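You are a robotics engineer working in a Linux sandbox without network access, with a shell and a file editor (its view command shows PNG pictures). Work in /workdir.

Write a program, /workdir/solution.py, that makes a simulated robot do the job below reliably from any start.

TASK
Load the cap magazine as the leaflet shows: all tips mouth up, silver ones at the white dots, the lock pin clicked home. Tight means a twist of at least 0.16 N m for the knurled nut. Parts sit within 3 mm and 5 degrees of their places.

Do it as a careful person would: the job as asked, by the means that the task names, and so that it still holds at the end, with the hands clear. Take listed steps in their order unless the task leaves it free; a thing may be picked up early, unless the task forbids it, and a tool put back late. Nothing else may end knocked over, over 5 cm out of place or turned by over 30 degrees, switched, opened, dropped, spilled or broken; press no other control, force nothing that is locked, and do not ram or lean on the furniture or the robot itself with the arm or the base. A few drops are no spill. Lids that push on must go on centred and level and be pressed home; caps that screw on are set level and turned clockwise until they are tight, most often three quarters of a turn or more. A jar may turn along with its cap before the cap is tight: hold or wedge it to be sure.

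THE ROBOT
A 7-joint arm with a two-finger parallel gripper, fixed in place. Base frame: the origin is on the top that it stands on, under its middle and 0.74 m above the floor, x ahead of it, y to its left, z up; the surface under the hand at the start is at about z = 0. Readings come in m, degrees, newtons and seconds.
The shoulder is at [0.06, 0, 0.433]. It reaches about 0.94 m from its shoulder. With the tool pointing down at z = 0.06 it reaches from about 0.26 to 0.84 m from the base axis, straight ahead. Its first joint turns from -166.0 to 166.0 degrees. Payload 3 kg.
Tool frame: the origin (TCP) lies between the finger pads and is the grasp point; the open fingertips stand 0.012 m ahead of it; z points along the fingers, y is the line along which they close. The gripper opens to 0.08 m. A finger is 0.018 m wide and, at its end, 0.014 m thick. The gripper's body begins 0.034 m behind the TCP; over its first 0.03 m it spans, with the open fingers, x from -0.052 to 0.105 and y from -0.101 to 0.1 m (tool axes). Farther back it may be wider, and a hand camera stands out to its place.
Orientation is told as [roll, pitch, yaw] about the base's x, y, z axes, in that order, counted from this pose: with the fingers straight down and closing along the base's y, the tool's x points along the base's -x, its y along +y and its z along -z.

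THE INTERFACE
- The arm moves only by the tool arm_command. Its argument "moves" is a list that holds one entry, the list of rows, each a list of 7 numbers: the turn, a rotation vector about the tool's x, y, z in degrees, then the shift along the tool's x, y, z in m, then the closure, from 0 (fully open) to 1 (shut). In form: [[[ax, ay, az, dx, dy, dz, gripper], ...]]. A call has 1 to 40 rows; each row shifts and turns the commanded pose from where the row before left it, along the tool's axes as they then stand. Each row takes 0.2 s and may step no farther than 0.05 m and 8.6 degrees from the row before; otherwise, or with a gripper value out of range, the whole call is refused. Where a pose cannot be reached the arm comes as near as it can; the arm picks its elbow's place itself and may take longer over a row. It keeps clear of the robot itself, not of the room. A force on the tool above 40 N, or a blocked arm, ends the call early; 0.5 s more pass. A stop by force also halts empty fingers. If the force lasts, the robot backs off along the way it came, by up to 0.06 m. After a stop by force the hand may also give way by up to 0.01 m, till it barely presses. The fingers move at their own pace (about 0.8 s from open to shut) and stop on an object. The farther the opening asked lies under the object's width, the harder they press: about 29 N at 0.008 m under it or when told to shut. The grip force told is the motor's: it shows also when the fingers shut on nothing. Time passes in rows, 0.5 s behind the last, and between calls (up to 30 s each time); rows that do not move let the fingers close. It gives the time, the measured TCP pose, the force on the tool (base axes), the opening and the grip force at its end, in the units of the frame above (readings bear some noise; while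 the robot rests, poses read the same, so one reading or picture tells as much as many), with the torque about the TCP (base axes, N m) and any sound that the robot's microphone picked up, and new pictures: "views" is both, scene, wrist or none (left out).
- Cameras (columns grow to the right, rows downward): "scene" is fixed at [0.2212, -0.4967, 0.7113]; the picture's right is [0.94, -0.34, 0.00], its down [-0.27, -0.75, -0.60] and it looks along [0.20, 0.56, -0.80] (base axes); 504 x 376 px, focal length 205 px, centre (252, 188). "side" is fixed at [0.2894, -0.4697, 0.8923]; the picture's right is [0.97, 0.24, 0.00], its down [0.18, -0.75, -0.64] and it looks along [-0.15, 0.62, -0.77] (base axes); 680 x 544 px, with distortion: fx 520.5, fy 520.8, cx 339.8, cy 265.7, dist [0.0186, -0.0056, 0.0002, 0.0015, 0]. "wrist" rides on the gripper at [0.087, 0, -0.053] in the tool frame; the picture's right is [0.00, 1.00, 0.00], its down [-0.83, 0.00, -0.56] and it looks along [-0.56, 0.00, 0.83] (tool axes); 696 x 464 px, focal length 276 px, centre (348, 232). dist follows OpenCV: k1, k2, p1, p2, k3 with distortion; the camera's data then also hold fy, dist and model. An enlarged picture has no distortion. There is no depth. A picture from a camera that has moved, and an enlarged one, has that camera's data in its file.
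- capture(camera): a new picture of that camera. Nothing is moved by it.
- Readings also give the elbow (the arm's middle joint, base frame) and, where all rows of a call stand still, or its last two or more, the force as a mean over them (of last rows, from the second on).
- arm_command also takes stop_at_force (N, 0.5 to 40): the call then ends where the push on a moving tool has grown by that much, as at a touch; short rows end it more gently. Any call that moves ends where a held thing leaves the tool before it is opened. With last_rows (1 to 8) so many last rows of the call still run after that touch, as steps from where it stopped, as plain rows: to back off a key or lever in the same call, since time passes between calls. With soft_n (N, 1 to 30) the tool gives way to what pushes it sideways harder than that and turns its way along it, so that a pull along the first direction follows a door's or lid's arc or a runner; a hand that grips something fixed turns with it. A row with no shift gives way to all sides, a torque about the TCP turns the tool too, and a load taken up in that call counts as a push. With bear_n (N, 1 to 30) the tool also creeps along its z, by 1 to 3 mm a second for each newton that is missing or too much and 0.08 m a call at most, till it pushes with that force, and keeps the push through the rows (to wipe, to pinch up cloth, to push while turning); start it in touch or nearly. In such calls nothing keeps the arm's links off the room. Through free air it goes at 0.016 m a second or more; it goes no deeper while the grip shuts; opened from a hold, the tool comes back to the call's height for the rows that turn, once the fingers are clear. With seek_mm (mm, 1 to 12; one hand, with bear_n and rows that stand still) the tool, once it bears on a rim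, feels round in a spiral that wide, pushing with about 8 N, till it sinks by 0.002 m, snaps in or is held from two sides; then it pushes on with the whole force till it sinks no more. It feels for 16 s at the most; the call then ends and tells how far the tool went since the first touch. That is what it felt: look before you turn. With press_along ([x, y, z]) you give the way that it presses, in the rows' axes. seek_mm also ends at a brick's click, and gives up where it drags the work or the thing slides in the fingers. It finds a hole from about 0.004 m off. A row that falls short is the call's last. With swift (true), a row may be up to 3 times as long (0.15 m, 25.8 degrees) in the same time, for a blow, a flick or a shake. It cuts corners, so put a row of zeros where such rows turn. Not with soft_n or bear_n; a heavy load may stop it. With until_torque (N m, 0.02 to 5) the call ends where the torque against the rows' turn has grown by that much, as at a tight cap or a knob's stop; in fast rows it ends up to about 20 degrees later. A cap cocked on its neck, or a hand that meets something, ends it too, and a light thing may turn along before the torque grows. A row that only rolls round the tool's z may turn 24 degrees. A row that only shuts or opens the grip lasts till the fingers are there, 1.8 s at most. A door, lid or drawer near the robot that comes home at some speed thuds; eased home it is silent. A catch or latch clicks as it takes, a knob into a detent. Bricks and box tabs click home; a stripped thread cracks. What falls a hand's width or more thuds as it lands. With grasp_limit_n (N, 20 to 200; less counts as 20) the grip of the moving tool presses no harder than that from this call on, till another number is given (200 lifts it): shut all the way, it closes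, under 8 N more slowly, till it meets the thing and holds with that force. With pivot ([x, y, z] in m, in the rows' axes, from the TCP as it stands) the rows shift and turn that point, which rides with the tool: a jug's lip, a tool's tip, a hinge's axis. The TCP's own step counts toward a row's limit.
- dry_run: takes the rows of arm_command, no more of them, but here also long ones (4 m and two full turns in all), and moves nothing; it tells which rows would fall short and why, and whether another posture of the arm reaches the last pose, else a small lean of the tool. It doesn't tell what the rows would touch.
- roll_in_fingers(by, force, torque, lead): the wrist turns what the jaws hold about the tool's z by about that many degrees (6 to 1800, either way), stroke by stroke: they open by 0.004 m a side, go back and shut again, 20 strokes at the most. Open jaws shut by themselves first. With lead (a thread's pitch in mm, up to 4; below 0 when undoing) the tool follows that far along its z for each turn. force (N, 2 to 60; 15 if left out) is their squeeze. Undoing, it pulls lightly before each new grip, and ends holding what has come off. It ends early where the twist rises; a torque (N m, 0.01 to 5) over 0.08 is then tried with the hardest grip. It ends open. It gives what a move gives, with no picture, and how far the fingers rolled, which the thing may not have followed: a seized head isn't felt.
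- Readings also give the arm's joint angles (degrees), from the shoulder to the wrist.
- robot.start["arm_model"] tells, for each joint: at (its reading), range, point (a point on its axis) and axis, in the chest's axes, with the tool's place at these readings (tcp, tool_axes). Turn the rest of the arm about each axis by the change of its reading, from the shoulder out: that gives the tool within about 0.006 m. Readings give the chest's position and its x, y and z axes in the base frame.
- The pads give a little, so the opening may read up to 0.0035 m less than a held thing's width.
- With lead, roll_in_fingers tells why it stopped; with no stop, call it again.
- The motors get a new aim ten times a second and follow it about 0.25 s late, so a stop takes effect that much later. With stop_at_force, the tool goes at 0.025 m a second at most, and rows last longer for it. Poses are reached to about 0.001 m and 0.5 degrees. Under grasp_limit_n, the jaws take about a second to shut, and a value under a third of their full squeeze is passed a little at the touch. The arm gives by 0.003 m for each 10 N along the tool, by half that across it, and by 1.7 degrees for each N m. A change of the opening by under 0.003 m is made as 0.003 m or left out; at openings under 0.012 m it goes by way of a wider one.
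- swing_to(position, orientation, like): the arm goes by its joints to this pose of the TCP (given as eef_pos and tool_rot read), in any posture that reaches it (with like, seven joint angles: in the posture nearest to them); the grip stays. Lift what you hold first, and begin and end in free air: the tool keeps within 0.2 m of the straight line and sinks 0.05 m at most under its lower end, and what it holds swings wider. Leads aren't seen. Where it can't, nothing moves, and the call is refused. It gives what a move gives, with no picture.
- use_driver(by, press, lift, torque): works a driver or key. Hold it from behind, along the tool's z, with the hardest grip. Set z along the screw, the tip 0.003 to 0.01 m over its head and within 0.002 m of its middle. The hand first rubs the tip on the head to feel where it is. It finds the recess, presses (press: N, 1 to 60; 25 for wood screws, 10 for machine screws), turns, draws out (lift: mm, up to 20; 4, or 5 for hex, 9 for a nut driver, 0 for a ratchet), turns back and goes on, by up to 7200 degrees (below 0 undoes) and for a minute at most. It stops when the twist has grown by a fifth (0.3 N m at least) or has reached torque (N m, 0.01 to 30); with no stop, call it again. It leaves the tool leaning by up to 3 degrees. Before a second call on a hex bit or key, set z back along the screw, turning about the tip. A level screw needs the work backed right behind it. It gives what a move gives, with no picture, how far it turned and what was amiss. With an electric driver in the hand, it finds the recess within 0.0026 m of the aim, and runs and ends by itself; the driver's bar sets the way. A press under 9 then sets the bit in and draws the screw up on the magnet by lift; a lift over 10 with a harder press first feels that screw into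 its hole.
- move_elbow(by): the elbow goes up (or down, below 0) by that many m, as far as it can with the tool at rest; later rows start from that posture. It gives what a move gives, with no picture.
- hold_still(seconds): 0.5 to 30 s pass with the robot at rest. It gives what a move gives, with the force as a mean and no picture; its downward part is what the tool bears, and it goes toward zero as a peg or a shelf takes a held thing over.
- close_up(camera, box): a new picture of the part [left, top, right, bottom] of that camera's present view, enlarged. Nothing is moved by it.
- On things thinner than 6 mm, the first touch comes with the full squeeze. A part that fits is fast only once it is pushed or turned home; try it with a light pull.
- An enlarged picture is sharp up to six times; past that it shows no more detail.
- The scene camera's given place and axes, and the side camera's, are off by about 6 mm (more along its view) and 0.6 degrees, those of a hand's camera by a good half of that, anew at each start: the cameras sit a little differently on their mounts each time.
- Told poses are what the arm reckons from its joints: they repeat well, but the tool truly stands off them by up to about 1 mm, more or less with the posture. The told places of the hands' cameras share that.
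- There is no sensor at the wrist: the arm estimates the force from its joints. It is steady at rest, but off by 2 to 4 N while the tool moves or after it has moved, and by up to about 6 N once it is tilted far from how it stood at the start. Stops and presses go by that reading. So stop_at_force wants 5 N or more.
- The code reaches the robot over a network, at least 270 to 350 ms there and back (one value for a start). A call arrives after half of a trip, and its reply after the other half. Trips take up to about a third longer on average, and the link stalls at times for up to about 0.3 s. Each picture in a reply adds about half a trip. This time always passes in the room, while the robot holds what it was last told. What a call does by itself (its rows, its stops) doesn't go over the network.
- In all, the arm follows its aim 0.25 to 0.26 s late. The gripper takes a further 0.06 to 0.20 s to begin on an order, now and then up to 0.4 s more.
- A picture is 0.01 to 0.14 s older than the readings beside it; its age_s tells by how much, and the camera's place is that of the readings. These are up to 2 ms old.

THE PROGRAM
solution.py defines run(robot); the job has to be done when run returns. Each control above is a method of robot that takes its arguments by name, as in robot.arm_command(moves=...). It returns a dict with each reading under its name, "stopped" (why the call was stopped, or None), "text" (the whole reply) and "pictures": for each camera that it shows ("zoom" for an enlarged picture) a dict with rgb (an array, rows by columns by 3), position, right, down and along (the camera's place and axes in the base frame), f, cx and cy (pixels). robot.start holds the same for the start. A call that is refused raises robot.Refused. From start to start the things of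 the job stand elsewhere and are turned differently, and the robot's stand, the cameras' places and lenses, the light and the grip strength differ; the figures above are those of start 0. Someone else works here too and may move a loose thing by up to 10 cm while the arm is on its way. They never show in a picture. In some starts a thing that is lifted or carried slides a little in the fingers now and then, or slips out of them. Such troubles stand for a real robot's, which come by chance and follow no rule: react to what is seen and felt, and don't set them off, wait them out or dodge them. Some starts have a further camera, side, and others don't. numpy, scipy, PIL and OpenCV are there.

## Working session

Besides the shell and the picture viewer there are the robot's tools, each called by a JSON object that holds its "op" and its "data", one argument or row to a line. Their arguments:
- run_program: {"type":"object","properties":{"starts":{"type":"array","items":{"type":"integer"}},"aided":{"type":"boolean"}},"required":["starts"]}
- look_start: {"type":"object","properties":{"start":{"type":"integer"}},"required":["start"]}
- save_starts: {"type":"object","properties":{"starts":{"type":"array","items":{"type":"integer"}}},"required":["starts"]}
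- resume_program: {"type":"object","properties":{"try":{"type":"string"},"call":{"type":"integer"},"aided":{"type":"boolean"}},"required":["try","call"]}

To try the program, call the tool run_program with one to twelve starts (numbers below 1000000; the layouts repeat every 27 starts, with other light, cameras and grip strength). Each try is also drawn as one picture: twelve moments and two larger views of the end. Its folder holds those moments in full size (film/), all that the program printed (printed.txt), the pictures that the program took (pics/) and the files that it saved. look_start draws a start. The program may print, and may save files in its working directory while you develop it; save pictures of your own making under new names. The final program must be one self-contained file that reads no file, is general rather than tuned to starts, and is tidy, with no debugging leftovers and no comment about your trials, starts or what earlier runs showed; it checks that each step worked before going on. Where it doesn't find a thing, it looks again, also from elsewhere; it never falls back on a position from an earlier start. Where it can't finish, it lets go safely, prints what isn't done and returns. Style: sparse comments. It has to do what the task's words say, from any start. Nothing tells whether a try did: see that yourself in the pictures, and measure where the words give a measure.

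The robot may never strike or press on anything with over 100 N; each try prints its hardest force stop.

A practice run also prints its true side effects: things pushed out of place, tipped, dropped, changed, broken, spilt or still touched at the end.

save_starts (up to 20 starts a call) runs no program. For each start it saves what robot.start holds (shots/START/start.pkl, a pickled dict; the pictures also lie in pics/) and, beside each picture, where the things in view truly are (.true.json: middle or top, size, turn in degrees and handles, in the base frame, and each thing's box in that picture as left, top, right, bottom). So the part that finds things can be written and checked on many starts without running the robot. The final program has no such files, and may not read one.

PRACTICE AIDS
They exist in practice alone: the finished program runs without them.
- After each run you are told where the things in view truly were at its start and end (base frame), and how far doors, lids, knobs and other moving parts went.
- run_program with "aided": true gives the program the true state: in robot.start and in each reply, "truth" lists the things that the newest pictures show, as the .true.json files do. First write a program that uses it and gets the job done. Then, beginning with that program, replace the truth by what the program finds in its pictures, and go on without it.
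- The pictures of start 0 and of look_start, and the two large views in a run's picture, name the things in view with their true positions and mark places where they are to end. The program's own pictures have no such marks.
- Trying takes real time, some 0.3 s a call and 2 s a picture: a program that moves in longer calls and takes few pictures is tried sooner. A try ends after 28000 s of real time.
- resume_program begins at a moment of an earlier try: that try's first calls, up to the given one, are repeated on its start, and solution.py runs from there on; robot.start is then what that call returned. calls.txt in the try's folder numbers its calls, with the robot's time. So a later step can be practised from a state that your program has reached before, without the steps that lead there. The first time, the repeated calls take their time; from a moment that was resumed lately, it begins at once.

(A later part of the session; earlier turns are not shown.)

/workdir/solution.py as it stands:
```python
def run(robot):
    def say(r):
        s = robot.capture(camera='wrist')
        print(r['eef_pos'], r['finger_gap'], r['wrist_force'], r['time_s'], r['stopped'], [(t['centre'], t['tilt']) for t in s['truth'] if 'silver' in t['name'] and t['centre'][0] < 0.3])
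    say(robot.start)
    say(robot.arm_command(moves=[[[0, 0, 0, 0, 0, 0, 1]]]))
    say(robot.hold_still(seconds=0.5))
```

View /workdir/tmp/o.png

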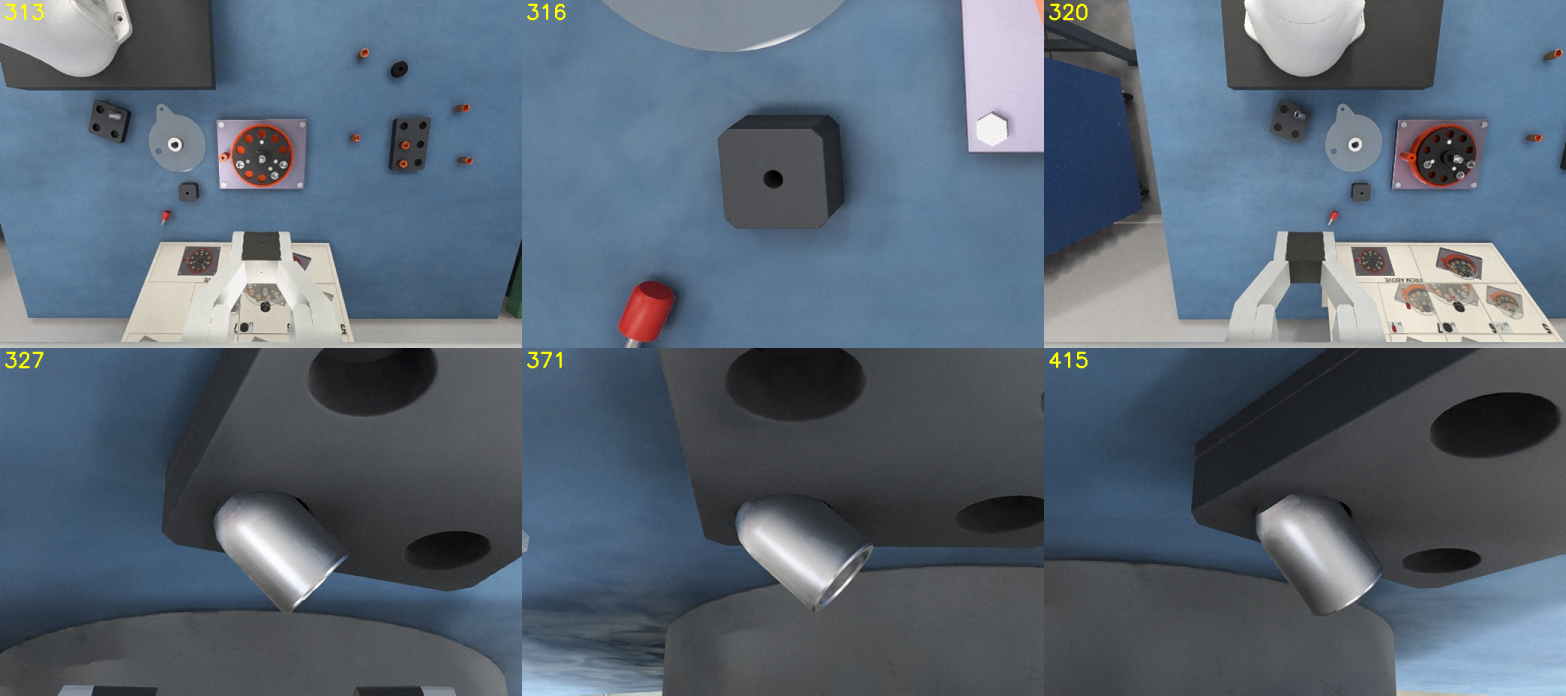

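```bash
cd /workdir && wc -l src/*.py && cat x.sh && cat dev/hook.py && sed -n 1,520p src/i_job.py
```

```text
  144 src/a_geometry.py
  166 src/b_robot.py
  132 src/c_arm.py
  104 src/d_picture.py
  159 src/e_shapes.py
  124 src/f_kinds.py
  323 src/g_sight.py
  269 src/h_plan.py
  497 src/i_job.py
 1918 total
#!/bin/bash
# dev build: sources + logging hooks (+ an experiment that overrides run)
cd /workdir; cat src/*.py dev/hook.py ${1:+dev/$1.py} > solution.py
import pickle, time
np.set_printoptions(precision=4, suppress=True, linewidth=170)
CAP = [1900]; LOG = open('log.txt', 'w'); T0 = time.time(); TRUTH = {}; SAVE = [True]; DRY = ['']
def log(*a): print(*a, file=LOG, flush=True)
def mm(p): return str((np.array(p) * 1000).round(1).tolist())
_take = Arm.take
def take(self, reply):
    _take(self, reply); self.n = getattr(self, 'n', -1) + 1; self.t = reply['time_s']; self.F = reply['wrist_force']
    if 'truth' in reply: self.truth = reply['truth']
    extra = [l for l in self.text.split('\n') if l.split(':')[0] not in ('time_s','eef_pos','tool_rot','wrist_force','mean force','wrist_torque','finger_gap','grasp_force','joint angles','elbow','chest position','chest axes','stops so far','truth',"joints allow a turn about the tool's z of") and 'picture' not in l and l.strip()]
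    if extra: log(f'  [{self.n}] t{self.t}', mm(self.p), 'F', self.F, 'gap', round(self.gap * 1000, 1), ' | '.join(extra).replace("the commanded pose now lies on the row's line, as far along as the tool got", '').replace('the force on the tool changed by as much as was asked', 'FORCE')[:400])
Arm.take = take
_reaches = Arm.reaches
def reaches(self, way):
    r = _reaches(self, way); self.n += 1
    if not r: log('  dry run refuses', DRY[0][-200:])
    return r
Arm.reaches = reaches
_picture = Sight.picture
class Overtime(BaseException): pass
def picture(self, p=None, radius=None):
    if time.time() - T0 > CAP[0]: raise Overtime
    pic = _picture(self, p, radius); self.arm.n += 1; pic.n = self.arm.n; pic.truth = TRUTH.get('last')
    if SAVE[0]:
        ok, png = cv2.imencode('.jpg', pic.rgb[..., ::-1], [cv2.IMWRITE_JPEG_QUALITY, 97, cv2.IMWRITE_JPEG_SAMPLING_FACTOR, cv2.IMWRITE_JPEG_SAMPLING_FACTOR_444])
        with open('shots.pkl', 'ab') as f:
            pickle.dump(dict(n=pic.n, jpg=png, f=pic.f, cx=pic.middle[0], cy=pic.middle[1], position=pic.told_at, right=pic.told_axes[:, 0], down=pic.told_axes[:, 1], along=pic.told_axes[:, 2],
                             arm_p=self.arm.p, arm_R=self.arm.R, gap=pic.gap, camera=dict(self.camera.__dict__), truth=pic.truth, at=p, radius=radius), f)
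    return pic
Sight.picture = picture
def nearest(pic, thing):
    if not pic.truth: return ''
    t = min(pic.truth, key=lambda t: apart(np.array(t['centre']), thing.middle))
    return f"| {t['name']} d{apart(np.array(t['centre']), thing.middle) * 1000:.1f} yaw{t['yaw']} tilt{t['tilt']} z{t['foot_top_z'][0]}"
_fit = Sight.fit
def fit(self, pic, kind, around, reach, axes=UPRIGHT, *a, **k):
    q, t = _fit(self, pic, kind, around, reach, axes, *a, **k)
    up = abs(t.R[2, 2]) > 0.5
    log(f'  fit[{pic.n}] {kind.name} pitch{angle_between(t.R[:, 2], UP):.0f} q{q:.2f}', mm(t.p), f'yaw{t.yaw if up else bearing(t.R[:, 2]):.1f} tint', self.tint(pic, t).round(2), nearest(pic, t))
    return q, t
Sight.fit = fit
def traced(cls, name, show=lambda r: ''):
    f = getattr(cls, name)
    def g(self, *a, **k):
        arm = self.arm if hasattr(self, 'arm') else self
        log(f'{name}[{arm.n}] t{arm.t} real{time.time() - T0:.0f}', *[x.kind.name + mm(x.p) if isinstance(x, Thing) else x.name if isinstance(x, Kind) else mm(x) if isinstance(x, np.ndarray) and x.shape == (3,) else round(x, 4) if isinstance(x, float) else '' for x in a])
        try: r = f(self, *a, **k)
        except Trouble as e: log(f'  TROUBLE in {name}[{arm.n}]: {e}'); raise
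        s = show(r)
        if s: log('  ->', s)
        return r
    setattr(cls, name, g)
traced(Sight, 'identify', lambda t: t.kind.name if t else 'nothing')
traced(Sight, 'find_leaflet', lambda r: f'{r[0]:.2f} {mm(r[1].p + r[1].R[:, 1] * 0.0965)} {r[1].yaw:.1f}')
traced(Sight, 'find_wall', lambda s: f'{s.corners[0]} {bearing(s.normals[0]):.1f} {-s.offsets[2]:.3f}')
traced(Sight, 'calibrate', lambda r: f'views {r} q {np.round(QUAL[-14:], 2)}')
for n in ('scan',): traced(Sight, n)
for n in ('look_round', 'calibrate', 'install', 'take', 'set_down', 'let_go', 'inspect', 'straighten', 'tighten', 'take_stock', 'study', 'search', 'withdraw', 'make_room', 'grasp'): traced(Job, n)
traced(Sight, 'locate', lambda t: f'{t.kind.name} {mm(t.p)} axis {t.R[:, 2].round(2)} q {np.round(QUAL[-22:], 2)}' if t else f'NOTHING q {np.round(QUAL[-16:], 2)}')
traced(Sight, 'nut_height', lambda h: f'{h} q{QUAL[-1]:.2f}')
traced(Arm, 'roll', str); traced(Arm, 'holds_twist', str)
traced(Job, 'sink', lambda r: str(r))
traced(Sight, 'seated', lambda t: (mm(t.p) + f' yaw{t.yaw:.1f}' if t else 'NOT SEEN') + f' q{QUAL[-1]:.2f}')
traced(Sight, 'drift', lambda d: mm(d) + f' q{QUAL[-1]:.2f}')
_survey = Job.survey
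def survey(job):
    first = not hasattr(job, 'surveyed'); job.surveyed = 1; log(f'survey[{job.arm.n}] real{time.time() - T0:.0f}'); _survey(job)
    log('  missing', [k.name for k in job.room.missing()], 'loose', len(job.room.loose), 'offset', (job.sight.camera.offset * [1000, 1000, 1000, 57.3, 57.3, 57.3]).round(2), 'at', mm(job.sight.camera.at))
    if first and len(job.room.fixed) < 3: pickle.dump(dict(wall=job.room.furniture[-1].__dict__, table=job.room.table, things=[(t.kind.name, t.p, t.R) for t in job.room.fixed + job.room.loose], mount=job.sight.camera.offset), open('room.pkl', 'wb'))
Job.survey = survey
_hold = Sight.hold
def hold(self, held):
    seen = _hold(self, held)
    log(f'  hold[{self.arm.n}] {held.kind.name}', 'NOT MADE OUT' if not seen else f'moved {mm(seen.middle - held.middle)} turned {np.degrees(Rotation.from_matrix(seen.R @ held.R.T).as_rotvec()).round(1)} now {mm(seen.middle)} q{QUAL[-2]:.2f}/{QUAL[-1]:.2f}', 'gap', round(self.arm.gap * 1000, 1))
    return seen
Sight.hold = hold
QUAL = []; _refine = refine
def refine(*a):
    r = _refine(*a); QUAL.append(r[0]); return r
_come = Job.come_above
def come_above(job, a, *m):
    log(f'  come[{job.arm.n}] to', mm(a.p), f'yaw{bearing(a.R[:, 1]) - 90:.0f} tilt{np.degrees(np.arcsin(a.R[2, 0])):.0f} cost{a.cost:.0f} way', mm(a.hover - a.above), 'q', a.posture.round())
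    try: return _come(job, a, *m)
    finally:
        if abs(job.arm.q - a.posture).max() > 15: log('  posture is', job.arm.q)
Job.come_above = come_above
_swing = Arm.swing
def swing(arm, q, splits=2):
    if splits < 2: log('  swing split', splits)
    return _swing(arm, q, splits)
Arm.swing = swing

class Spy:
    def __init__(self, robot): self.r = robot
    def __getattr__(self, name):
        f = getattr(self.r, name)
        if name not in ('capture', 'close_up', 'swing_to', 'dry_run'): return f
        def g(**k):
            try: reply = f(**k)
            except self.r.Refused as e: log('  REFUSED', name, str(e)[:150]); raise
            TRUTH['last'] = reply.get('truth'); DRY[0] = reply['text'] if name == 'dry_run' else ''; return reply
        return g
_init = Arm.__init__
Arm.__init__ = lambda self, robot: _init(self, Spy(robot))

_run = run
def run(robot):
    try: _run(robot)
    except Overtime: print('OVERTIME')
    finally: log('END real', round(time.time() - T0))
# ---------------------------------------------------------------- the job

STATIONS = [(-0.33, -0.06), (0, -0.06), (0.3, -0.06), (0.3, -0.25), (0, -0.27), (-0.33, -0.25), (-0.3, 0.15), (0.3, 0.15),
            (0, 0.1), (-0.55, -0.05), (0.55, -0.05)]
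UNDER_THE_STAND = [(0.13, -0.09), (0.13, 0), (0.13, 0.09), (0.13, 0.18), (0.05, -0.13), (0.05, 0.2)]


class Job:
    def __init__(self, robot):
        self.arm, self.room = Arm(robot), Room()
        self.sight, self.planner = Sight(self.arm, self.room), Planner(self.arm, self.room)
        self.rng = np.random.default_rng(0)
        self.mishaps = Trouble, ValueError, robot.Refused
        self.held, self.worked_at, self.nut_tight = None, self.arm.p, False
        self.reseatings, self.nudged = 0, []

    def travel(self, posture, *more):
        points = [HAND, finger_points(self.arm.gap)] + [s.corners for s in (self.held.solids if self.held else ())]
        for q in route(self.arm.q, posture, np.vstack(points), self.room.solids() + list(more), self.rng):
            if not self.arm.swing(q):
                raise (OutOfReach if 'out of reach' in (self.arm.stopped or 'out of reach') else Trouble)('the arm was stopped on its way')

    def stand_at(self, p, R, costs, *more):
        for spot in approaches(self.room.solids() + list(more), self.arm.q, p, R, costs, self.arm.gap, margin=0.02):
            self.travel(spot.posture, *more)
            return self.arm.rest()
        raise OutOfReach('no place to look from')

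    def look_round(self):
        """Finds the drum, the wall and the leaflet."""
        arm, room, sight = self.arm, self.room, self.sight
        room.furniture, room.fixed, room.loose = [*STAND, TABLE], [], []
        arm.closure = 1.0
        arm.move(at_height(arm.p, max(arm.p[2], 0.42)), step=0.04)
        unseen = slab(2, 2, 0, 0.3)
        for direction, radius in ((20, 0.3), (-30, 0.3), (65, 0.3), (0, 0.36), (-75, 0.3), (110, 0.3)):
            R = attitude(direction, 15)
            eye = at_height(SHOULDER, 0.6) + radius * heading(direction)
            self.travel(best_posture(eye - R @ CAMERA_AT, R, room.solids() + [unseen], arm.q)[0], unseen)
            arm.rest()
            picture = sight.picture()
            room.drum = sight.find_drum(picture)
            if room.drum:
                break
        else:
            raise Trouble('the drum was not found')
        room.fixed.append(room.drum)
        wall = sight.find_wall(picture)
        self.stand_at(*viewpoints(room.drum.p + 0.08 * room.drum.R[:, 1], 0.58, room.drum.yaw + 90), unseen, wall)
        picture, first = sight.picture(), picture
        room.furniture.append(sight.find_wall(picture))
        room.table = cv2.convexHull(picture.ground(picture.table.astype(float), 0.0)[:, :2].astype(np.float32))
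        score, leaflet = max(sight.find_leaflet(first), sight.find_leaflet(picture), key=lambda f: f[0])
        if score > 0.25:
            room.fixed.append(leaflet)

    def calibrate(self):
        """Finds how the camera sits on the hand, and the drum's exact place, from views all round it."""
        arm, drum = self.arm, self.room.drum
        views = [(self.sight.picture(drum.middle, 0.11), arm.p, arm.R)]
        offsets = np.arange(-40, 41, 10)
        outward = bearing(drum.p - SHOULDER)
        for yaw, height, tilt in ((0, 0.2, 15), (0, 0.125, 0), (80, 0.125, 0), (-140, 0.125, 0), (-70, 0.125, 0), (-70, 0.2, 15)):
            try:
                self.stand_at(np.tile(at_height(drum.p, height), (len(offsets), 1)), attitude(outward + yaw + offsets, tilt), abs(offsets) / 2)
            except Trouble:
                continue
            views.append((self.sight.picture(drum.middle, 0.11), arm.p, arm.R))
        if self.sight.calibrate(views) < 4:
            raise Trouble('the drum could not be measured')

    def survey(self):
        """Finds the loose things anew."""
        room, drum = self.room, self.room.drum
        for k, place in enumerate(STATIONS):
            target = drum.p + drum.R[:, :2] @ place
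            if apart(target, SHOULDER) < 0.9:
                self.stand_at(*viewpoints(target, 0.47, drum.yaw + 90))
                self.sight.scan()
            if k >= 2 and not room.missing():
                break

    def inspect(self):
        """Finds what sits in the magazine."""
        room, sight = self.room, self.sight
        self.stand_at(*viewpoints(room.drum.middle, 0.22, room.drum.yaw + 90))
        wheel = room.seated(WHEEL)
        if wheel and not room.seated(COVER):
            sight.drift(wheel)
            room.fixed = [t for t in room.fixed if t.kind.shape is not TIP]
        for goal in self.to_do():
            if goal.kind.shape is not TIP and goal.kind is not self.to_do()[0].kind:
                break
            seen = sight.seated(goal)
            if seen:
                (room.fixed if seen.kind is goal.kind else room.loose).append(seen)

    def study(self, kind, place, reach):
        """Looks at a place from three sides for a thing that may lie any way, and enters it; True if there is one."""
        p, R, costs = viewpoints(place, 0.24 + reach, bearing(self.arm.R[:, 1]) - 90)
        eyes = p + R @ CAMERA_AT
        costs = 0.3 * costs + 5000 * np.maximum(0.02 - view_room(eyes, place, self.room.solids()), 0)
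        pictures = []
        with contextlib.suppress(OutOfReach):
            while len(pictures) < 3:
                self.stand_at(p, R, costs)
                pictures.append(self.sight.picture(place, kind.extent + reach + 0.01))
                costs = costs + 4 * np.maximum(36 - angle_between(eyes - place, pictures[-1].eye - place), 0)
        thing = self.sight.locate(pictures, kind, place, reach) if len(pictures) > 1 else None
        if thing:
            self.sight.add(thing)
        return thing is not None

    def search(self, kind):
        """Looks where a glance from above may miss a thing: on, beside and under the other things."""
        room, drum, leaflet = self.room, self.room.drum, self.room.seated(LEAFLET)
        places = [(t.middle, 0.025 if t.kind is CLUTTER else 0.07) for t in room.all(CLUTTER, WHEEL, COVER, *BLOCKS)]
        places += [(drum.middle, 0.07)] + [(at_height(p, 0.012), 0.055) for p in (self.worked_at, *UNDER_THE_STAND)]
        places += [(drum.p + drum.R @ (x, y, 0.02), 0.055) for x in (-0.07, 0.07) for y in (-0.055, 0.055)]
        if leaflet:
            places += [(leaflet.p + leaflet.R @ (x, -0.02, 0.012), 0.06) for x in np.linspace(-0.2, 0.2, 5)]
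        for place, reach in sorted(places, key=lambda spot: apart(spot[0], self.worked_at) + 2 * spot[1]):
            if kind in room.missing():
                self.study(kind, place, reach)
        if kind in room.missing():
            room.unconfirmed.clear()

    def take_stock(self):
        """Finds everything anew; what has moved may have fallen, and gets a closer look."""
        room = self.room
        if self.holding():
            self.set_down()
        self.arm.set_gap(0)
        before = list(room.loose)
        self.inspect()
        room.loose = [t for t in room.loose if t not in before]
        self.survey()
        for block in before:
            if block.kind in BLOCKS and not room.all(block.kind):
                self.sight.add(block)
                self.stand_at(*viewpoints(block.middle, 0.35, room.drum.yaw + 90))
                self.sight.scan()
        moved = [t for t in room.all(*WANTED)
                 if not t.in_a_hole and not any(b.kind is t.kind and length(b.middle - t.middle) < 0.006 for b in before)]
        room.loose = [t for t in room.loose if t not in moved]
        doubted = [t for t in moved if not self.study(t.kind, t.middle, 0.025)]
< truncated lines 271-306 >
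...settle(p + drop, R)
        if arm.feel(arm.aim - drop) or arm.p[2] < p[2] + 0.003:
            arm.set_gap(0)
            arm.rest()
            if width - 0.004 < arm.gap < width + 0.002:
                return
            arm.set_gap(grip.gap)
        self.planner.refused.append((grip.p, grip.R))
        raise Trouble(f'the {thing.kind.name} was not gripped well')

    def grasp(self, thing, grip):
        arm = self.arm
        arm.set_gap(grip.gap)
        hidden = view_room(np.array([grip.above, grip.hover]) + grip.R @ CAMERA_AT, thing.middle, STAND) < 0.008
        from_afar = self.come_above(grip, self.sight.confirm if hidden[0] else None, thing)
        try:
            seen = self.sight.confirm(thing) or from_afar or (thing if hidden.all() else None)
            if not seen:
                self.planner.refused.append((grip.p, grip.R))
                self.room.unconfirmed.append(thing.middle)
                self.room.loose.remove(thing)
                raise Trouble(f'the {thing.kind.name} is no longer where it was')
            twist = seen.R @ thing.R.T
            p, R = seen.p + twist @ (grip.p - thing.p), twist @ grip.R
            thing.p, thing.R = seen.p, seen.R
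            if length(p - grip.p) > 0.008 or rotation_between(R, grip.R) > 8:
                raise Again(f'the {thing.kind.name} has shifted')
            self.room.loose.remove(thing)
            self.pinch(thing, grip, p, R)
        except Trouble:
            self.leave(grip)
            raise

    def take(self, thing, grip):
        self.grasp(thing, grip)
        self.held = gripped(thing, self.arm.p, self.arm.R)
        self.leave(grip)
        self.check_hold()

    def holding(self):
        self.arm.rest()
        if self.held and self.arm.gap < 0.4 * grip_width(self.held):
            self.held = None
        return self.held is not None

    def check_hold(self):
        kind = self.held.kind
        if not self.holding():
            raise Trouble(f'the {kind.name} slipped out of the fingers')
        seen = self.sight.hold(self.held) or self.held
        seen.slid = self.held.slid or length(seen.middle - self.held.middle) > 0.002
        self.held = seen

    def let_go(self, approach):
        self.arm.set_gap(self.arm.gap + 0.009)
        self.held = None
        self.arm.move(at_height(self.arm.aim, approach.above[2]))

    def line_up(self, goal, approach, height):
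        """Brings what is held over its goal, the way it sits in the fingers now; gives the tool's place at the goal."""
        p, R, _ = self.planner.tool_for(self.held, goal, np.zeros(1) if goal.kind.period else np.arange(0, 360, 0.5))
        k = rotation_between(R, approach.R).argmin()
        if rotation_between(R[k], approach.R) > 8 or length(p[k] - approach.p) > 0.01:
            raise Again(f'the {goal.kind.name} has slid in the fingers')
        self.arm.settle(p[k] + height * UP, R[k])
        return self.arm.aim - height * UP

    def set_down(self, goal=None):
        """Puts what is held on a free part of the table; if it can't be turned to rest there, it is left to topple."""
        self.check_hold()
        kind, least = self.held.kind, least_pitch(self.held)
        pitches = least, least + 8, angle_between(self.held.R[:, 2], -UP)
        aslant = [[(axes, -(kind.corners @ axes[2]).min())] for axes in turn(1, pitches)]
        for rests in (kind.rests, *aslant):
            thing, put = self.planner.parking(self.held, rests, goal if rests is kind.rests else None)
            if put:
                break
        else:
            raise Trouble(f'no place to put the {kind.name} down')
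        self.come_above(put)
        try:
            self.check_hold()
            self.arm.feel(self.line_up(thing, put, 0.02))
            self.let_go(put)
        finally:
            self.leave(put)
        if rests is not kind.rests:
            raise Trouble(f'the {kind.name} has to be found again')
        self.room.loose.append(thing)

    def make_room(self, kind):
        """Clears the way to a part: another part is put elsewhere, a block is slid aside, once and only a little."""
        room, planner = self.room, self.planner
        for other, part in itertools.product(room.all(*WANTED) + room.all(*BLOCKS), room.all(kind)):
            if other.kind in self.nudged or not 0 < apart(part.p, other.p) < 0.16 or not planner.grip_without(part, [other]):
                continue
            if other.kind in WANTED:
                for grip in itertools.islice(planner.grips(other), 1):
                    self.take(other, grip)
                    return self.set_down()
            else:
                for grip, shift in planner.nudges(other, part)[:1]:
                    self.grasp(other, grip)
                    self.nudged.append(other.kind)
                    room.loose.append(other.moved(shift, UPRIGHT))
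                    self.arm.move(self.arm.aim + shift + 0.001 * UP, stop_at_force=15)
                    self.let_go(grip)
                    return self.leave(grip)

    def fetch(self, goal):
        """Takes a thing of the goal's kind and gives the approach to the goal."""
        planner = self.planner
        if not self.held:
            graspable = [(grip, t) for t in self.room.all(goal.kind) for grip in itertools.islice(planner.grips(t), 1)]
            if not graspable:
                self.make_room(goal.kind)
                raise Unavailable(f'no {goal.kind.name} can be taken')
            grip, thing = min(graspable, key=lambda g: g[0].cost + 100 * (g[1].R[2, 2] < 0.5) - 500 * self.room.on_drum(g[1]))
            self.take(thing, planner.transfer(thing, goal)[1] or planner.righting(thing) or grip)
        put = next(planner.puts(self.held, goal, self.arm.q), None) if serves(self.held) else None
        if not put:
            self.set_down(goal)
            raise Again(f'the {goal.kind.name} needs another grip')
        return put

    def sink(self, p, force, width, slack):
        """Lowers what is held to p, feeling round for the way in if it catches; True if it got within slack of p."""
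        arm = self.arm
        arm.feel(p)
        if arm.p[2] > p[2] + slack and self.holding():
            arm.seek(force, width)
            arm.feel(at_height(arm.aim, p[2]))
        if not self.holding():
            raise Trouble('a part slipped out of the fingers')
        return arm.p[2] < p[2] + slack and apart(arm.p, p) < 0.006

    # ------------------------------------------------------------ the steps

    def seat(self, goal, put):
        """The wheel or the cover onto the shaft, a tip into its pocket, or the nut onto the end of the stud."""
        p = self.line_up(goal, put, put.above[2] - put.p[2] - 0.004)
        if not (self.sink(p + 0.006 * UP, 8, 3, 0.004) if goal.kind is NUT else self.sink(p, 10, 4, 0.003)):
            raise Again(f'the {goal.kind.name} does not go in')
        self.let_go(put)

    def straighten(self, wheel):
        """Turns the wheel to the middle of its play."""
        arm = self.arm
        for grip in itertools.islice(self.planner.grips(wheel), 1):
            arm.set_gap(grip.gap)
            drift = self.come_above(grip, self.sight.drift, wheel)
            try:
                self.pinch(wheel, grip, grip.p + drift, grip.R)
                back, axle = self.room.drum.R @ wheel.R.T, wheel.p + drift
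                arm.move(axle + back @ (arm.aim - axle), back @ arm.axes)
                self.let_go(grip)
                self.sight.drift(wheel)
            finally:
                self.leave(grip)

    def check_wheel(self, upcoming):
        """Makes sure that the pockets are filled so far, that no tip leans and that the wheel stands straight."""
        room = self.room
        self.inspect()
        if self.to_do()[0].kind is not upcoming:
            raise Trouble('a pocket is not filled as it should be')
        wheel, tips = room.seated(WHEEL), [t for t in room.fixed if t.kind.shape is TIP]
        offsets = np.array([min((t.p - goal.p for goal in self.goals()), key=length) for t in tips])
        tip, offset = max(zip(tips, offsets - np.median([*offsets, 0 * UP], 0)), key=lambda pair: length(pair[1]))
        if length(offset) > 0.0009 and self.reseatings < 6:
            self.reseatings += 1
            lean = swivel(UP, 0.011 * UP + offset)
            room.fixed.remove(tip)
            room.loose.append(Thing(tip.kind, tip.p + MOUTH_AT * (UP - lean[:, 2]), lean))
            raise Again('a tip leans in its pocket')
        for _ in range(3):
            if abs(wrap(room.drum.yaw - wheel.yaw)) > 2.5:
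                self.straighten(wheel)

    def tighten(self):
        """Rolls the nut down the stud until it is seen to sink no more, on its seat, and holds against a twist."""
        arm, room, nut = self.arm, self.room, self.room.seated(NUT)
        R = attitude(np.arange(0, 360, 10))
        p = np.tile(nut.p + 0.0195 * UP, (len(R), 1))
        grip = next(approaches(room.solids(nut), arm.q, p, R, self.planner.dislike(p, R) + np.zeros(len(R)), 0.044, 0.03), None)
        if not grip:
            raise Trouble('the nut is out of reach')
        arm.set_gap(grip.gap)
        drift = self.come_above(grip, self.sight.drift, room.seated(COVER))
        try:
            jammed, before = False, np.inf
            for _ in range(14):
                height = self.sight.nut_height(nut.p + drift)
                if height is None:
                    room.fixed.remove(nut)
                    raise Trouble('the nut is not on the stud')
                level, p = swivel(arm.axes[:, 2], -UP) @ arm.axes, grip.p + drift + max(height, 0) * UP
                arm.move(at_height(p, arm.aim[2]), level)
                if not arm.feel(p):
                    raise Trouble('the fingers met something beside the nut')
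                arm.settle(p, level)
                if height < 0.0015 and before - height < 0.0007 and arm.holds_twist():
                    self.nut_tight = True
                    return
                jammed, before = arm.roll(-240 if jammed and height > 0.003 else 600), height
                arm.set_gap(grip.gap)
                arm.rest()
            raise Trouble('the nut does not get tight')
        finally:
            arm.set_gap(grip.gap)
            self.leave(grip)

    def push_pin(self, goal, put):
        arm, cover = self.arm, self.room.seated(COVER)
        p = self.line_up(goal, put, 0.026)
        astray = POST_AT * (cover.R - self.room.drum.R)[:, 0]
        if length(astray) > 0.001:
            arm.move(arm.aim + astray)
            if arm.feel(p + astray + 0.0165 * UP):
                arm.move(p + 0.0165 * UP, step=0.002)
        if not self.sink(p + 0.008 * UP, 12, 3, 0.003):
            raise Trouble('the pin does not go into the post')
        for force in (20, 28):
            arm.move(at_height(arm.aim, p[2] - 0.006), step=0.002, stop_at_force=force)
            if 'snap' in arm.text or 'click' in arm.text:
                break
        else:
            if arm.move(at_height(arm.aim, p[2] + 0.01), step=0.002, stop_at_force=14):
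                raise Trouble('the pin has not clicked home')
        arm.move(at_height(arm.aim, arm.p[2] + 0.001))
        self.let_go(put)

    def prepare(self, kind):
        """What has to be so before a part of this kind is fetched."""
        for stray in [t for t in self.room.all(*WANTED) if t.kind is not kind and self.room.on_drum(t)]:
            for grip in itertools.islice(self.planner.grips(stray), 1):
                self.take(stray, grip)
                self.set_down()
        if kind in (COPPER, COVER) and not self.room.seated(kind):
            self.check_wheel(kind)
        if kind is PIN and not self.nut_tight:
            self.tighten()

    def install(self, goal):
        room, kind = self.room, goal.kind
        if not self.held:
            self.prepare(kind)
        put = self.fetch(goal)
        drift = self.come_above(put, self.sight.drift, room.seated(COVER) or room.seated(WHEEL) or room.drum)
        goal = self.to_do()[0]
        try:
            self.check_hold()
            if not serves(self.held):
                raise Again(f'the {kind.name} has slid in the fingers')
            (self.push_pin if kind is PIN else self.seat)(goal.moved(drift, UPRIGHT), put)
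            seen = self.sight.seated(goal.moved(drift, UPRIGHT))
        finally:
            self.leave(put)
        if not seen or seen.kind is not kind:
            raise Trouble(f'the {kind.name} is not seen in its place')
        room.fixed.append(Thing(kind, goal.p, seen.R))

    def goals(self):
        drum = self.room.drum
        wheel, cover, nut, pin = (Thing(kind, np.array(p), UPRIGHT).moved(drum.p, drum.R) for kind, p in (
            (WHEEL, (0, 0, WHEEL_SEAT)), (COVER, (0, 0, COVER_SEAT)), (NUT, (0, 0, NUT_SEAT)), (PIN, (POST_AT, 0, PIN_SEAT))))
        pockets = [(SILVER, a) for a in DOTTED] + [(COPPER, a) for a in POCKETS if a not in DOTTED]
        turned = (self.room.seated(WHEEL) or wheel).R
        tips = [Thing(kind, wheel.p + POCKET_RING * turned @ heading(a), UPRIGHT) for kind, a in pockets]
        return [wheel, *tips, cover, nut, pin]

    def to_do(self):
        return [g for g in self.goals() if not any(t.kind is g.kind and length(t.p - g.p) < 0.012 for t in self.room.fixed)]

    def work(self):
        setbacks, begun, lost = [], False, False
        while not begun or self.to_do():
            try:
                if not begun:
                    self.look_round()
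                    self.calibrate()
                    self.survey()
                    begun = True
                elif lost:
                    self.take_stock()
                    lost = False
                else:
                    self.install(self.to_do()[0])
            except self.mishaps as trouble:
                setbacks += [len(self.to_do()) if begun else None] * (4 if isinstance(trouble, Unavailable) else 1)
                at_this_step = setbacks.count(setbacks[-1])
                if at_this_step > 24:
                    raise Trouble(trouble)
                lost = begun and (lost or at_this_step % 6 == 0 or not isinstance(trouble, Again))

    def withdraw(self):
        """Leaves the hand empty and clear of the things."""
        arm = self.arm
        if self.holding():
            try:
                self.set_down()
            except self.mishaps:
                if self.held:
                    arm.feel(at_height(arm.aim, 0.01))
                    arm.set_gap(arm.gap + 0.009)
        arm.move(arm.aim + 0.08 * UP, stop_at_force=15)


def run(robot):
    job = Job(robot)
    try:
        job.work()
    except Trouble as trouble:
        left = [goal.kind.name for goal in job.to_do()] if job.room.drum else ['everything']
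        print(f'Stopped: {trouble}. Still to be fitted: {", ".join(left)}.', '' if job.nut_tight else 'The nut is not tightened.')
    job.withdraw()
```

```bash
cd /workdir && sed -n 138,182p src/i_job.py; cat src/h_plan.py
```

```text
        for block in before:
            if block.kind in BLOCKS and not room.all(block.kind):
                self.sight.add(block)
                self.stand_at(*viewpoints(block.middle, 0.35, room.drum.yaw + 90))
                self.sight.scan()
        moved = [t for t in room.all(*WANTED)
                 if not t.in_a_hole and not any(b.kind is t.kind and length(b.middle - t.middle) < 0.006 for b in before)]
        room.loose = [t for t in room.loose if t not in moved]
        doubted = [t for t in moved if not self.study(t.kind, t.middle, 0.025)]
        for goal in self.to_do()[:1]:
            self.search(goal.kind)
        for thing in doubted:
            if thing.kind in room.missing():
                self.sight.add(thing)

    # ------------------------------------------------------------ handling

    def come_above(self, approach, look=None, thing=None):
        """Gives what look(thing) finds before the last stretch."""
        arm = self.arm
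        way, self.worked_at = [(p, approach.R) for p in (approach.hover, approach.above, approach.p)], approach.p
        try:
            self.travel(approach.posture)
            if not arm.reaches(way):
                raise OutOfReach('the arm does not reach that pose')
        except OutOfReach:
            self.planner.refused.append((approach.p, approach.R))
            raise
        found = None
        if look:
            arm.rest()
            found = look(thing)
        if not arm.follow(way[:2], stop_at_force=10) and not arm.feel(approach.above, 10):
            arm.move(approach.hover)
            raise Trouble('the hand met something')
        return found

    def leave(self, approach):
        self.arm.follow([(at_height(self.arm.aim, approach.above[2]), self.arm.axes), (approach.hover, self.arm.axes)])

    def pinch(self, thing, grip, p, R):
        """Lowers the fingers round a thing and shuts them on it."""
        arm, width = self.arm, grip_width(gripped(thing, grip.p, grip.R))
        drop = grip.above - grip.p - 0.006 * UP
        arm.settle(p + drop, R)
# ---------------------------------------------------------------- choosing poses

WAYS_OUT = [0.035 * UP, 0.02 * UP] + [0.06 * h + z * UP for z in (0.035, 0.005) for h in heading(np.arange(0, 360, 45))]


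class Approach:
    """A working pose of the tool; it is reached from posture by way of hover and above."""

    def __init__(self, p, R, gap, above, hover, posture, cost):
        self.p, self.R, self.gap, self.above, self.hover, self.posture, self.cost = p, R, gap, above, hover, posture, cost


def approaches(solids, near, p, R, costs, gap, rise=0.0, load=None, margin=0.004):
    """The tool poses at which hand and arm keep clear, best first. load: the points of what is held there."""
    fingers = finger_points(gap)
    heights = np.linspace(0, rise, 4 if rise else 1)
    finger_room = np.min([clearance(place_points(fingers, p + h * UP, R), solids, beneath=False) for h in heights], 0)
    hand_room = np.min([clearance(place_points(HAND, p + h * UP, R), solids) for h in heights]
                       + [clearance(place_points(CAMERA_BODY, p, R), STAND) - 0.009], 0)
    costs = costs + 5000 * np.maximum(0.007 - finger_room, 0) + 1500 * np.maximum(0.018 - hand_room, 0)
    queue = [(costs[i], i, None) for i in np.nonzero((finger_room > 0.3 * margin) & (hand_room > margin))[0]]
    heapq.heapify(queue)
    while queue:
        cost, i, found = heapq.heappop(queue)
        if found is None:
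            q, effort = best_posture(p[i], R[i], solids, near)
            if q is not None:
                heapq.heappush(queue, (cost + effort, i, q))
        elif isinstance(found, Approach):
            yield found
        else:
            above, way, posture = p[i] + rise * UP, 0 * UP, found
            if rise:
                way, posture = way_out(solids, found, above, R[i], np.vstack([fingers, HAND]), None if load is None else load + rise * UP)
            if posture is not None:
                cost += 200 * length(way[:2])
                heapq.heappush(queue, (cost, i, Approach(p[i], R[i], gap, above, above + way, posture, cost)))


def way_out(solids, q, p, R, points, load):
    points = place_points(points, p, R)
    if load is not None:
        points = np.vstack([points, load])
    at_first = clearance(points[None], solids)[0]
    ends = np.array(WAYS_OUT)[:, None]
    room = np.min([clearance(points + share * ends, solids) + 0.008 * (1 - share) for share in (0.25, 0.5, 0.75, 1)], 0)
    ease = np.minimum(np.minimum(room, 0.012), clearance(points + ends, STAND) / 3)
    for k in np.argsort(-ease, kind='stable')[:4]:
        if room[k] > max(min(at_first - 0.001, 0.008), 0.002):
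            posture = best_posture(p + WAYS_OUT[k], R, solids, q, 0.6)[0]
            if posture is not None and abs(posture - q).max() < 45:
                return WAYS_OUT[k], posture
    return 0 * UP, None


def viewpoints(target, distance, yaw):
    """Tool poses that see the target in the middle of the part of the picture that the fingers leave free."""
    options = list(itertools.product(leans(12, 24, 36), range(-180, 180, 20)))
    R = np.array([L @ attitude(yaw + offset, 22) for L, offset in options])
    p = np.array([target + distance * L[:, 2] for L, _ in options]) - R @ CAMERA_AT
    return p, R, np.array([angle_between(L[:, 2], UP) + 0.4 * abs(offset) for L, offset in options])


def view_room(eyes, target, solids):
    """How far the line of sight from each eye keeps from the solids."""
    return clearance(target + (eyes - target)[:, None] * np.linspace(0.2, 1, 25)[:, None], solids)


# Heights along a thing's axis: where the pads go when it stands and when it lies, and the top that lies under them.
GRIPS = {WHEEL: (0.02, 0, 0.0132), COVER: (0.012, 0, 0.004), NUT: (0.0142, 0.011, 0), SILVER: (0.0235, 0.019, 0),
         COPPER: (0.0235, 0.019, 0), PIN: (0.0125, 0.0125, 0), **dict.fromkeys(BLOCKS, (0.009, 0, 0))}
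WIDTHS = {WHEEL: 0.03, COVER: 0.03, NUT: 0.03, SILVER: 0.016, COPPER: 0.016, PIN: 0.016,
          LONG_BLOCK: 0.072, SQUARE_BLOCK: 0.073, PIN_BLOCK: 0.04}


def finger_depth(R):
    """How far the fingers reach below the tool's origin."""
    return -(R[..., 2, :] @ finger_points(0.016).T).min(-1)


def by_its_ends(held):
    return abs(held.R[1, 2]) > 0.7


def grip_width(held):
    return np.ptp(held.kind.corners[:, 2]) if by_its_ends(held) else WIDTHS[held.kind]


def gripped(thing, p, R):
    """The thing in the tool's axes, once the pads have drawn it to the middle and turned it square."""
    held = thing.seen_from(p, R)
    axis = held.R[:, 2]
    level = held.kind.corners[:, 2]
    pivot = held.p + axis * ((level.min() + level.max()) / 2 if by_its_ends(held) else (PAD - held.p) @ axis)
    squared = swivel(axis, axis * ([0, 1, 0] if by_its_ends(held) else [1, 0, 1]))
    axes = squared @ held.R
    if not held.kind.period:
        x = UP if by_its_ends(held) else np.cross([0, 1, 0], axes[:, 2])
        axes = np.stack([x, np.cross(axes[:, 2], x), axes[:, 2]], 1)
    return Thing(held.kind, pivot * [1, 0, 1] + squared @ (held.p - pivot), axes)


def serves(held):
    """The nut has to be held level; the pin as it was taken, and so that the camera sees its shaft."""
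    if held.kind is NUT:
        return angle_between(held.R[:, 2], -UP) < 8
    return not by_its_ends(held) and (held.kind is not PIN or (end_on(held) < 0.6 and not held.slid))


def least_pitch(held):
    """How near to upright the hand can turn a held thing close over the table."""
    return angle_between(attitude(0, np.arange(-30, 49, 6)) @ held.R[:, 2], UP).min()


def combinations(*choices):
    return np.reshape(np.meshgrid(*choices), (len(choices), -1))


class Planner:
    def __init__(self, arm, room):
        self.arm, self.room, self.refused = arm, room, []

    def dislike(self, p, R):
        return sum((length(p - at) < 0.03) * (30 * (off < 18) + 1000 * (off < 3))
                   for at, axes in self.refused for off in [rotation_between(R, axes)])

    def grips(self, thing):
        """The ways to grip a thing, best first; closer quarters are tried when the roomy ones have run out."""
        def by_cost(*streams):
            return heapq.merge(*streams, key=lambda grip: grip.cost)

        any_tilt = np.arange(-38, 62, 3)
        if thing.kind in BLOCKS:
            roomy, close = self.standing_grips(thing, thing.yaw + np.arange(90, 450, thing.kind.period), any_tilt), ()
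        elif abs(thing.R[2, 2]) > 0.5:
            roomy = self.standing_grips(thing, np.arange(0, 360, 10), (0, 12, -12, 24, -24, -29, 35, -33, 42, 47, 51, 55, 58))
            close = (self.standing_grips(thing, np.arange(yaw, yaw + 40, 5), any_tilt, True) for yaw in range(0, 360, 40))
        else:
            tilts = 0, 15, -15, 28, -28, 36, 41, 46, 51
            roomy = by_cost(*(self.lying_grips(thing, ends, tilts, (0, 0.005, -0.005)) for ends in (False, True)))
            close = (self.lying_grips(thing, ends, any_tilt, aside, True)
                     for ends in (False, True) for aside in (0, 0.005, -0.005, 0.009, -0.009))
        yield from itertools.takewhile(lambda grip: grip.cost < 1000, roomy)
        yield from by_cost(*close)

    def standing_grips(self, thing, yaws, tilts, close=False):
        level, _, deck = GRIPS[thing.kind]
        side = np.sign(thing.R[2, 2])
        axis = side * thing.R[:, 2]
        yaw, tilt, higher = combinations(yaws, tilts, (0, 1))
        R = attitude(yaw, tilt)
        level = (level if side > 0 else -0.004) + higher * 0.0001 * abs(tilt)
        if deck:
            level = np.maximum(level, side * deck + 0.002 + finger_depth(R) + R[:, 2] @ PAD)
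        R = swivel(UP, axis) @ R
        costs = 1.2 * abs(tilt) + 10 * (tilt != 0) + 15 * higher + 150 * abs(R[:, 2, 1])
        return self.pinches(thing, thing.p + level[:, None] * axis, R, costs, WIDTHS[thing.kind], close)

    def lying_grips(self, thing, by_ends, tilts, asides, close=False):
        axis, ends = thing.R[:, 2], thing.kind.corners[:, 2]
        skews = np.arange(-56, 57, 8) if close and by_ends else (0, 7, -7, 14, -14, 24, -24)
        side, skew, tilt, aside = combinations((0, 180), skews, tilts, asides)
        yaw = bearing(axis) + side + skew + 90 * by_ends
        level, width = ((ends.min() + ends.max()) / 2, np.ptp(ends)) if by_ends else (GRIPS[thing.kind][1], WIDTHS[thing.kind])
        costs = 1.5 * np.minimum(abs(tilt), 2 * abs(tilt - 46)) + 3 * abs(skew) + 6000 * abs(aside) + 90 * by_ends
        return self.pinches(thing, thing.p + level * axis + aside[:, None] * heading(yaw), attitude(yaw, tilt), costs, width, close)

    def pinches(self, thing, pads, R, costs, width, close):
        """In close quarters the margins shrink, and a lying thing may be taken by its upper part and lifted less."""
        play, margin = (0.0075, 0.002) if close else (0.014, 0.004)
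        p, rise = pads - R @ PAD, 0.03
        floor = self.room.floor(thing.middle, thing.middle[2] + 0.004, thing)
        p[:, 2] = np.maximum(p[:, 2], floor + 0.002 + finger_depth(R))
        if close and abs(thing.R[2, 2]) < 0.5:
            higher = np.clip(floor + margin + 0.0005 - p[:, 2] - (R[:, 2] @ HAND.T).min(1), 0, 0.007)
            p, rise, costs = p + higher[:, None] * UP, 0.018, costs + 10000 * higher
        return approaches(self.room.solids(thing), self.arm.q, p, R, costs + self.dislike(p, R) + 100 * close,
                          min(width + play, FULL_GAP), rise, np.vstack([s.corners for s in thing.solids]), margin)

    def grip_without(self, part, gone, instead=()):
        """The best grip on a part if some things were gone, or None."""
        loose = self.room.loose
        self.room.loose = [t for t in loose if t not in gone] + list(instead)
        grip = next(self.grips(part), None)
        self.room.loose = loose
        return grip

    def nudges(self, block, part):
        """The short slides of a block that let the hand get at a part, best first: (grip, shift)."""
        group = [t for t in self.room.loose if t is block or t.in_a_hole and apart(t.p, block.p) < 0.05]
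        body = place_points(shell(1000 * block.kind.corners.min(0) + 2 * UP, 1000 * block.kind.corners.max(0), 8), block.p, block.R)
        others, grips, found = self.room.solids(*group), list(itertools.islice(self.grips(block), 12)), []
        for shift in 0.04 * heading(np.arange(0, 360, 30)):
            grip = next((g for g in grips if any(approaches(others, g.posture, g.p + [shift], g.R[None], np.zeros(1), g.gap, 0.03))), None)
            if grip and clearance(body + [[shift]], others, beneath=False)[0] > 0.004:
                freed = self.grip_without(part, group, [t.moved(shift, UPRIGHT) for t in group])
                found += [(grip.cost + freed.cost, grip, shift)] if freed else []
        return [f[1:] for f in sorted(found, key=lambda f: f[0])]

    def tool_for(self, held, goal, spins):
        """The tool poses that put a held thing at its goal, and by how much the fingers keep it above that."""
        R = goal.R @ turn(2, spins) @ held.R.T
        p = goal.p - R @ held.p
        short = 0 * spins
        if held.kind.shape is TIP or goal.p[2] < WHEEL_SEAT - 0.001:
            floor = self.room.floor(goal.middle, goal.middle[2] + 0.004)
            short = np.maximum(floor + (0.003 if floor else 0.0012) + finger_depth(R) - p[:, 2], 0)
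        return p + short[:, None] * UP, R, short

    def puts(self, held, goal, near):
        """The ways to bring a held thing to its goal, best first."""
        p, R, short = self.tool_for(held, goal, np.zeros(1) if held.kind.period else np.arange(0, 360, 10))
        on_shaft = apart(goal.p, self.room.drum.p) < 0.01
        rise = STUD_TOP + 0.008 - goal.p[2] if on_shaft else 0.036
        load = np.vstack([s.corners for s in goal.solids])
        ok = short < short.min() + 0.002
        return approaches(self.room.solids(), near, p[ok], R[ok], self.dislike(p[ok], R[ok]) + 2000 * short[ok],
                          grip_width(held) + 0.008, rise, load)

    def transfer(self, thing, goal):
        """The best grip with which a thing can be brought to its goal in one go: (cost, grip)."""
        best, known = (np.inf, None), {}
        for grip in itertools.islice(self.grips(thing), 150):
            if grip.cost > best[0] - 8:
                break
            held = gripped(thing, grip.p, grip.R)
            key = tuple(held.R.round(2).ravel())
            if key not in known:
                known[key] = next(self.puts(held, goal, grip.posture), None) if serves(held) else None
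            if known[key]:
                best = min(best, (grip.cost + known[key].cost + 60 * max(end_on(held) - 0.6, 0), grip), key=lambda b: b[0])
        return best

    def righting(self, thing):
        """A grip with which a thing can be laid from its head onto its side, or stood upright; None if there is no good one."""
        wanted = max(angle_between(thing.R[:, 2], UP) - 72, 18)
        grips = itertools.takewhile(lambda grip: grip.cost < 220, self.grips(thing))
        return next((grip for grip in grips if least_pitch(gripped(thing, grip.p, grip.R)) < wanted), None)

    def free_spots(self, kind):
        """Free places on the table within easy reach, the nearest first."""
        spots = grid(at_height(self.room.drum.p, 0), 0.5, 0.025)
        inside = np.array([cv2.pointPolygonTest(self.room.table, (x, y), True) for x, y, _ in spots.tolist()])
        spots = spots[(inside > 0.1) & (abs(apart(spots, SHOULDER) - 0.5) < 0.2)]
        solids = [s for s in self.room.solids() if s is not TABLE]
        room = np.min([clearance((spots + z * UP)[:, None], solids, cap=0.2) for z in (0.003, 0.08)], 0) - kind.extent
        cost = apart(spots, self.arm.p) + abs(apart(spots, SHOULDER) - 0.47) + 8 * np.maximum(0.1 - room, 0)
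        chosen = []
        for k in np.argsort(cost):
            if room[k] > 0.02 and all(apart(spots[k], c) > 0.08 for c in chosen):
                chosen.append(spots[k])
        return chosen[:8]

    def parking(self, held, rests, goal):
        """Where to put a held thing down, if possible so that it can be brought to the goal from there: (thing, put)."""
        options = (Thing(held.kind, spot + height * UP, turn(2, yaw) @ axes)
                   for spot in self.free_spots(held.kind) for axes, height in rests
                   for yaw in (range(0, 360, 20) if held.kind.period or axes is not UPRIGHT else (0,)))
        best = (np.inf, None, None)
        for tried, thing in enumerate(options):
            put = next(self.puts(held, thing, self.arm.q), None)
            if put and put.cost < best[0]:
                onward = min(self.transfer(thing, goal)[0], 400) if goal else 0
                best = min(best, (put.cost + onward, thing, put), key=lambda b: b[0])
            if best[0] < 70 + 3 * tried:
                break
        return best[1:]
```

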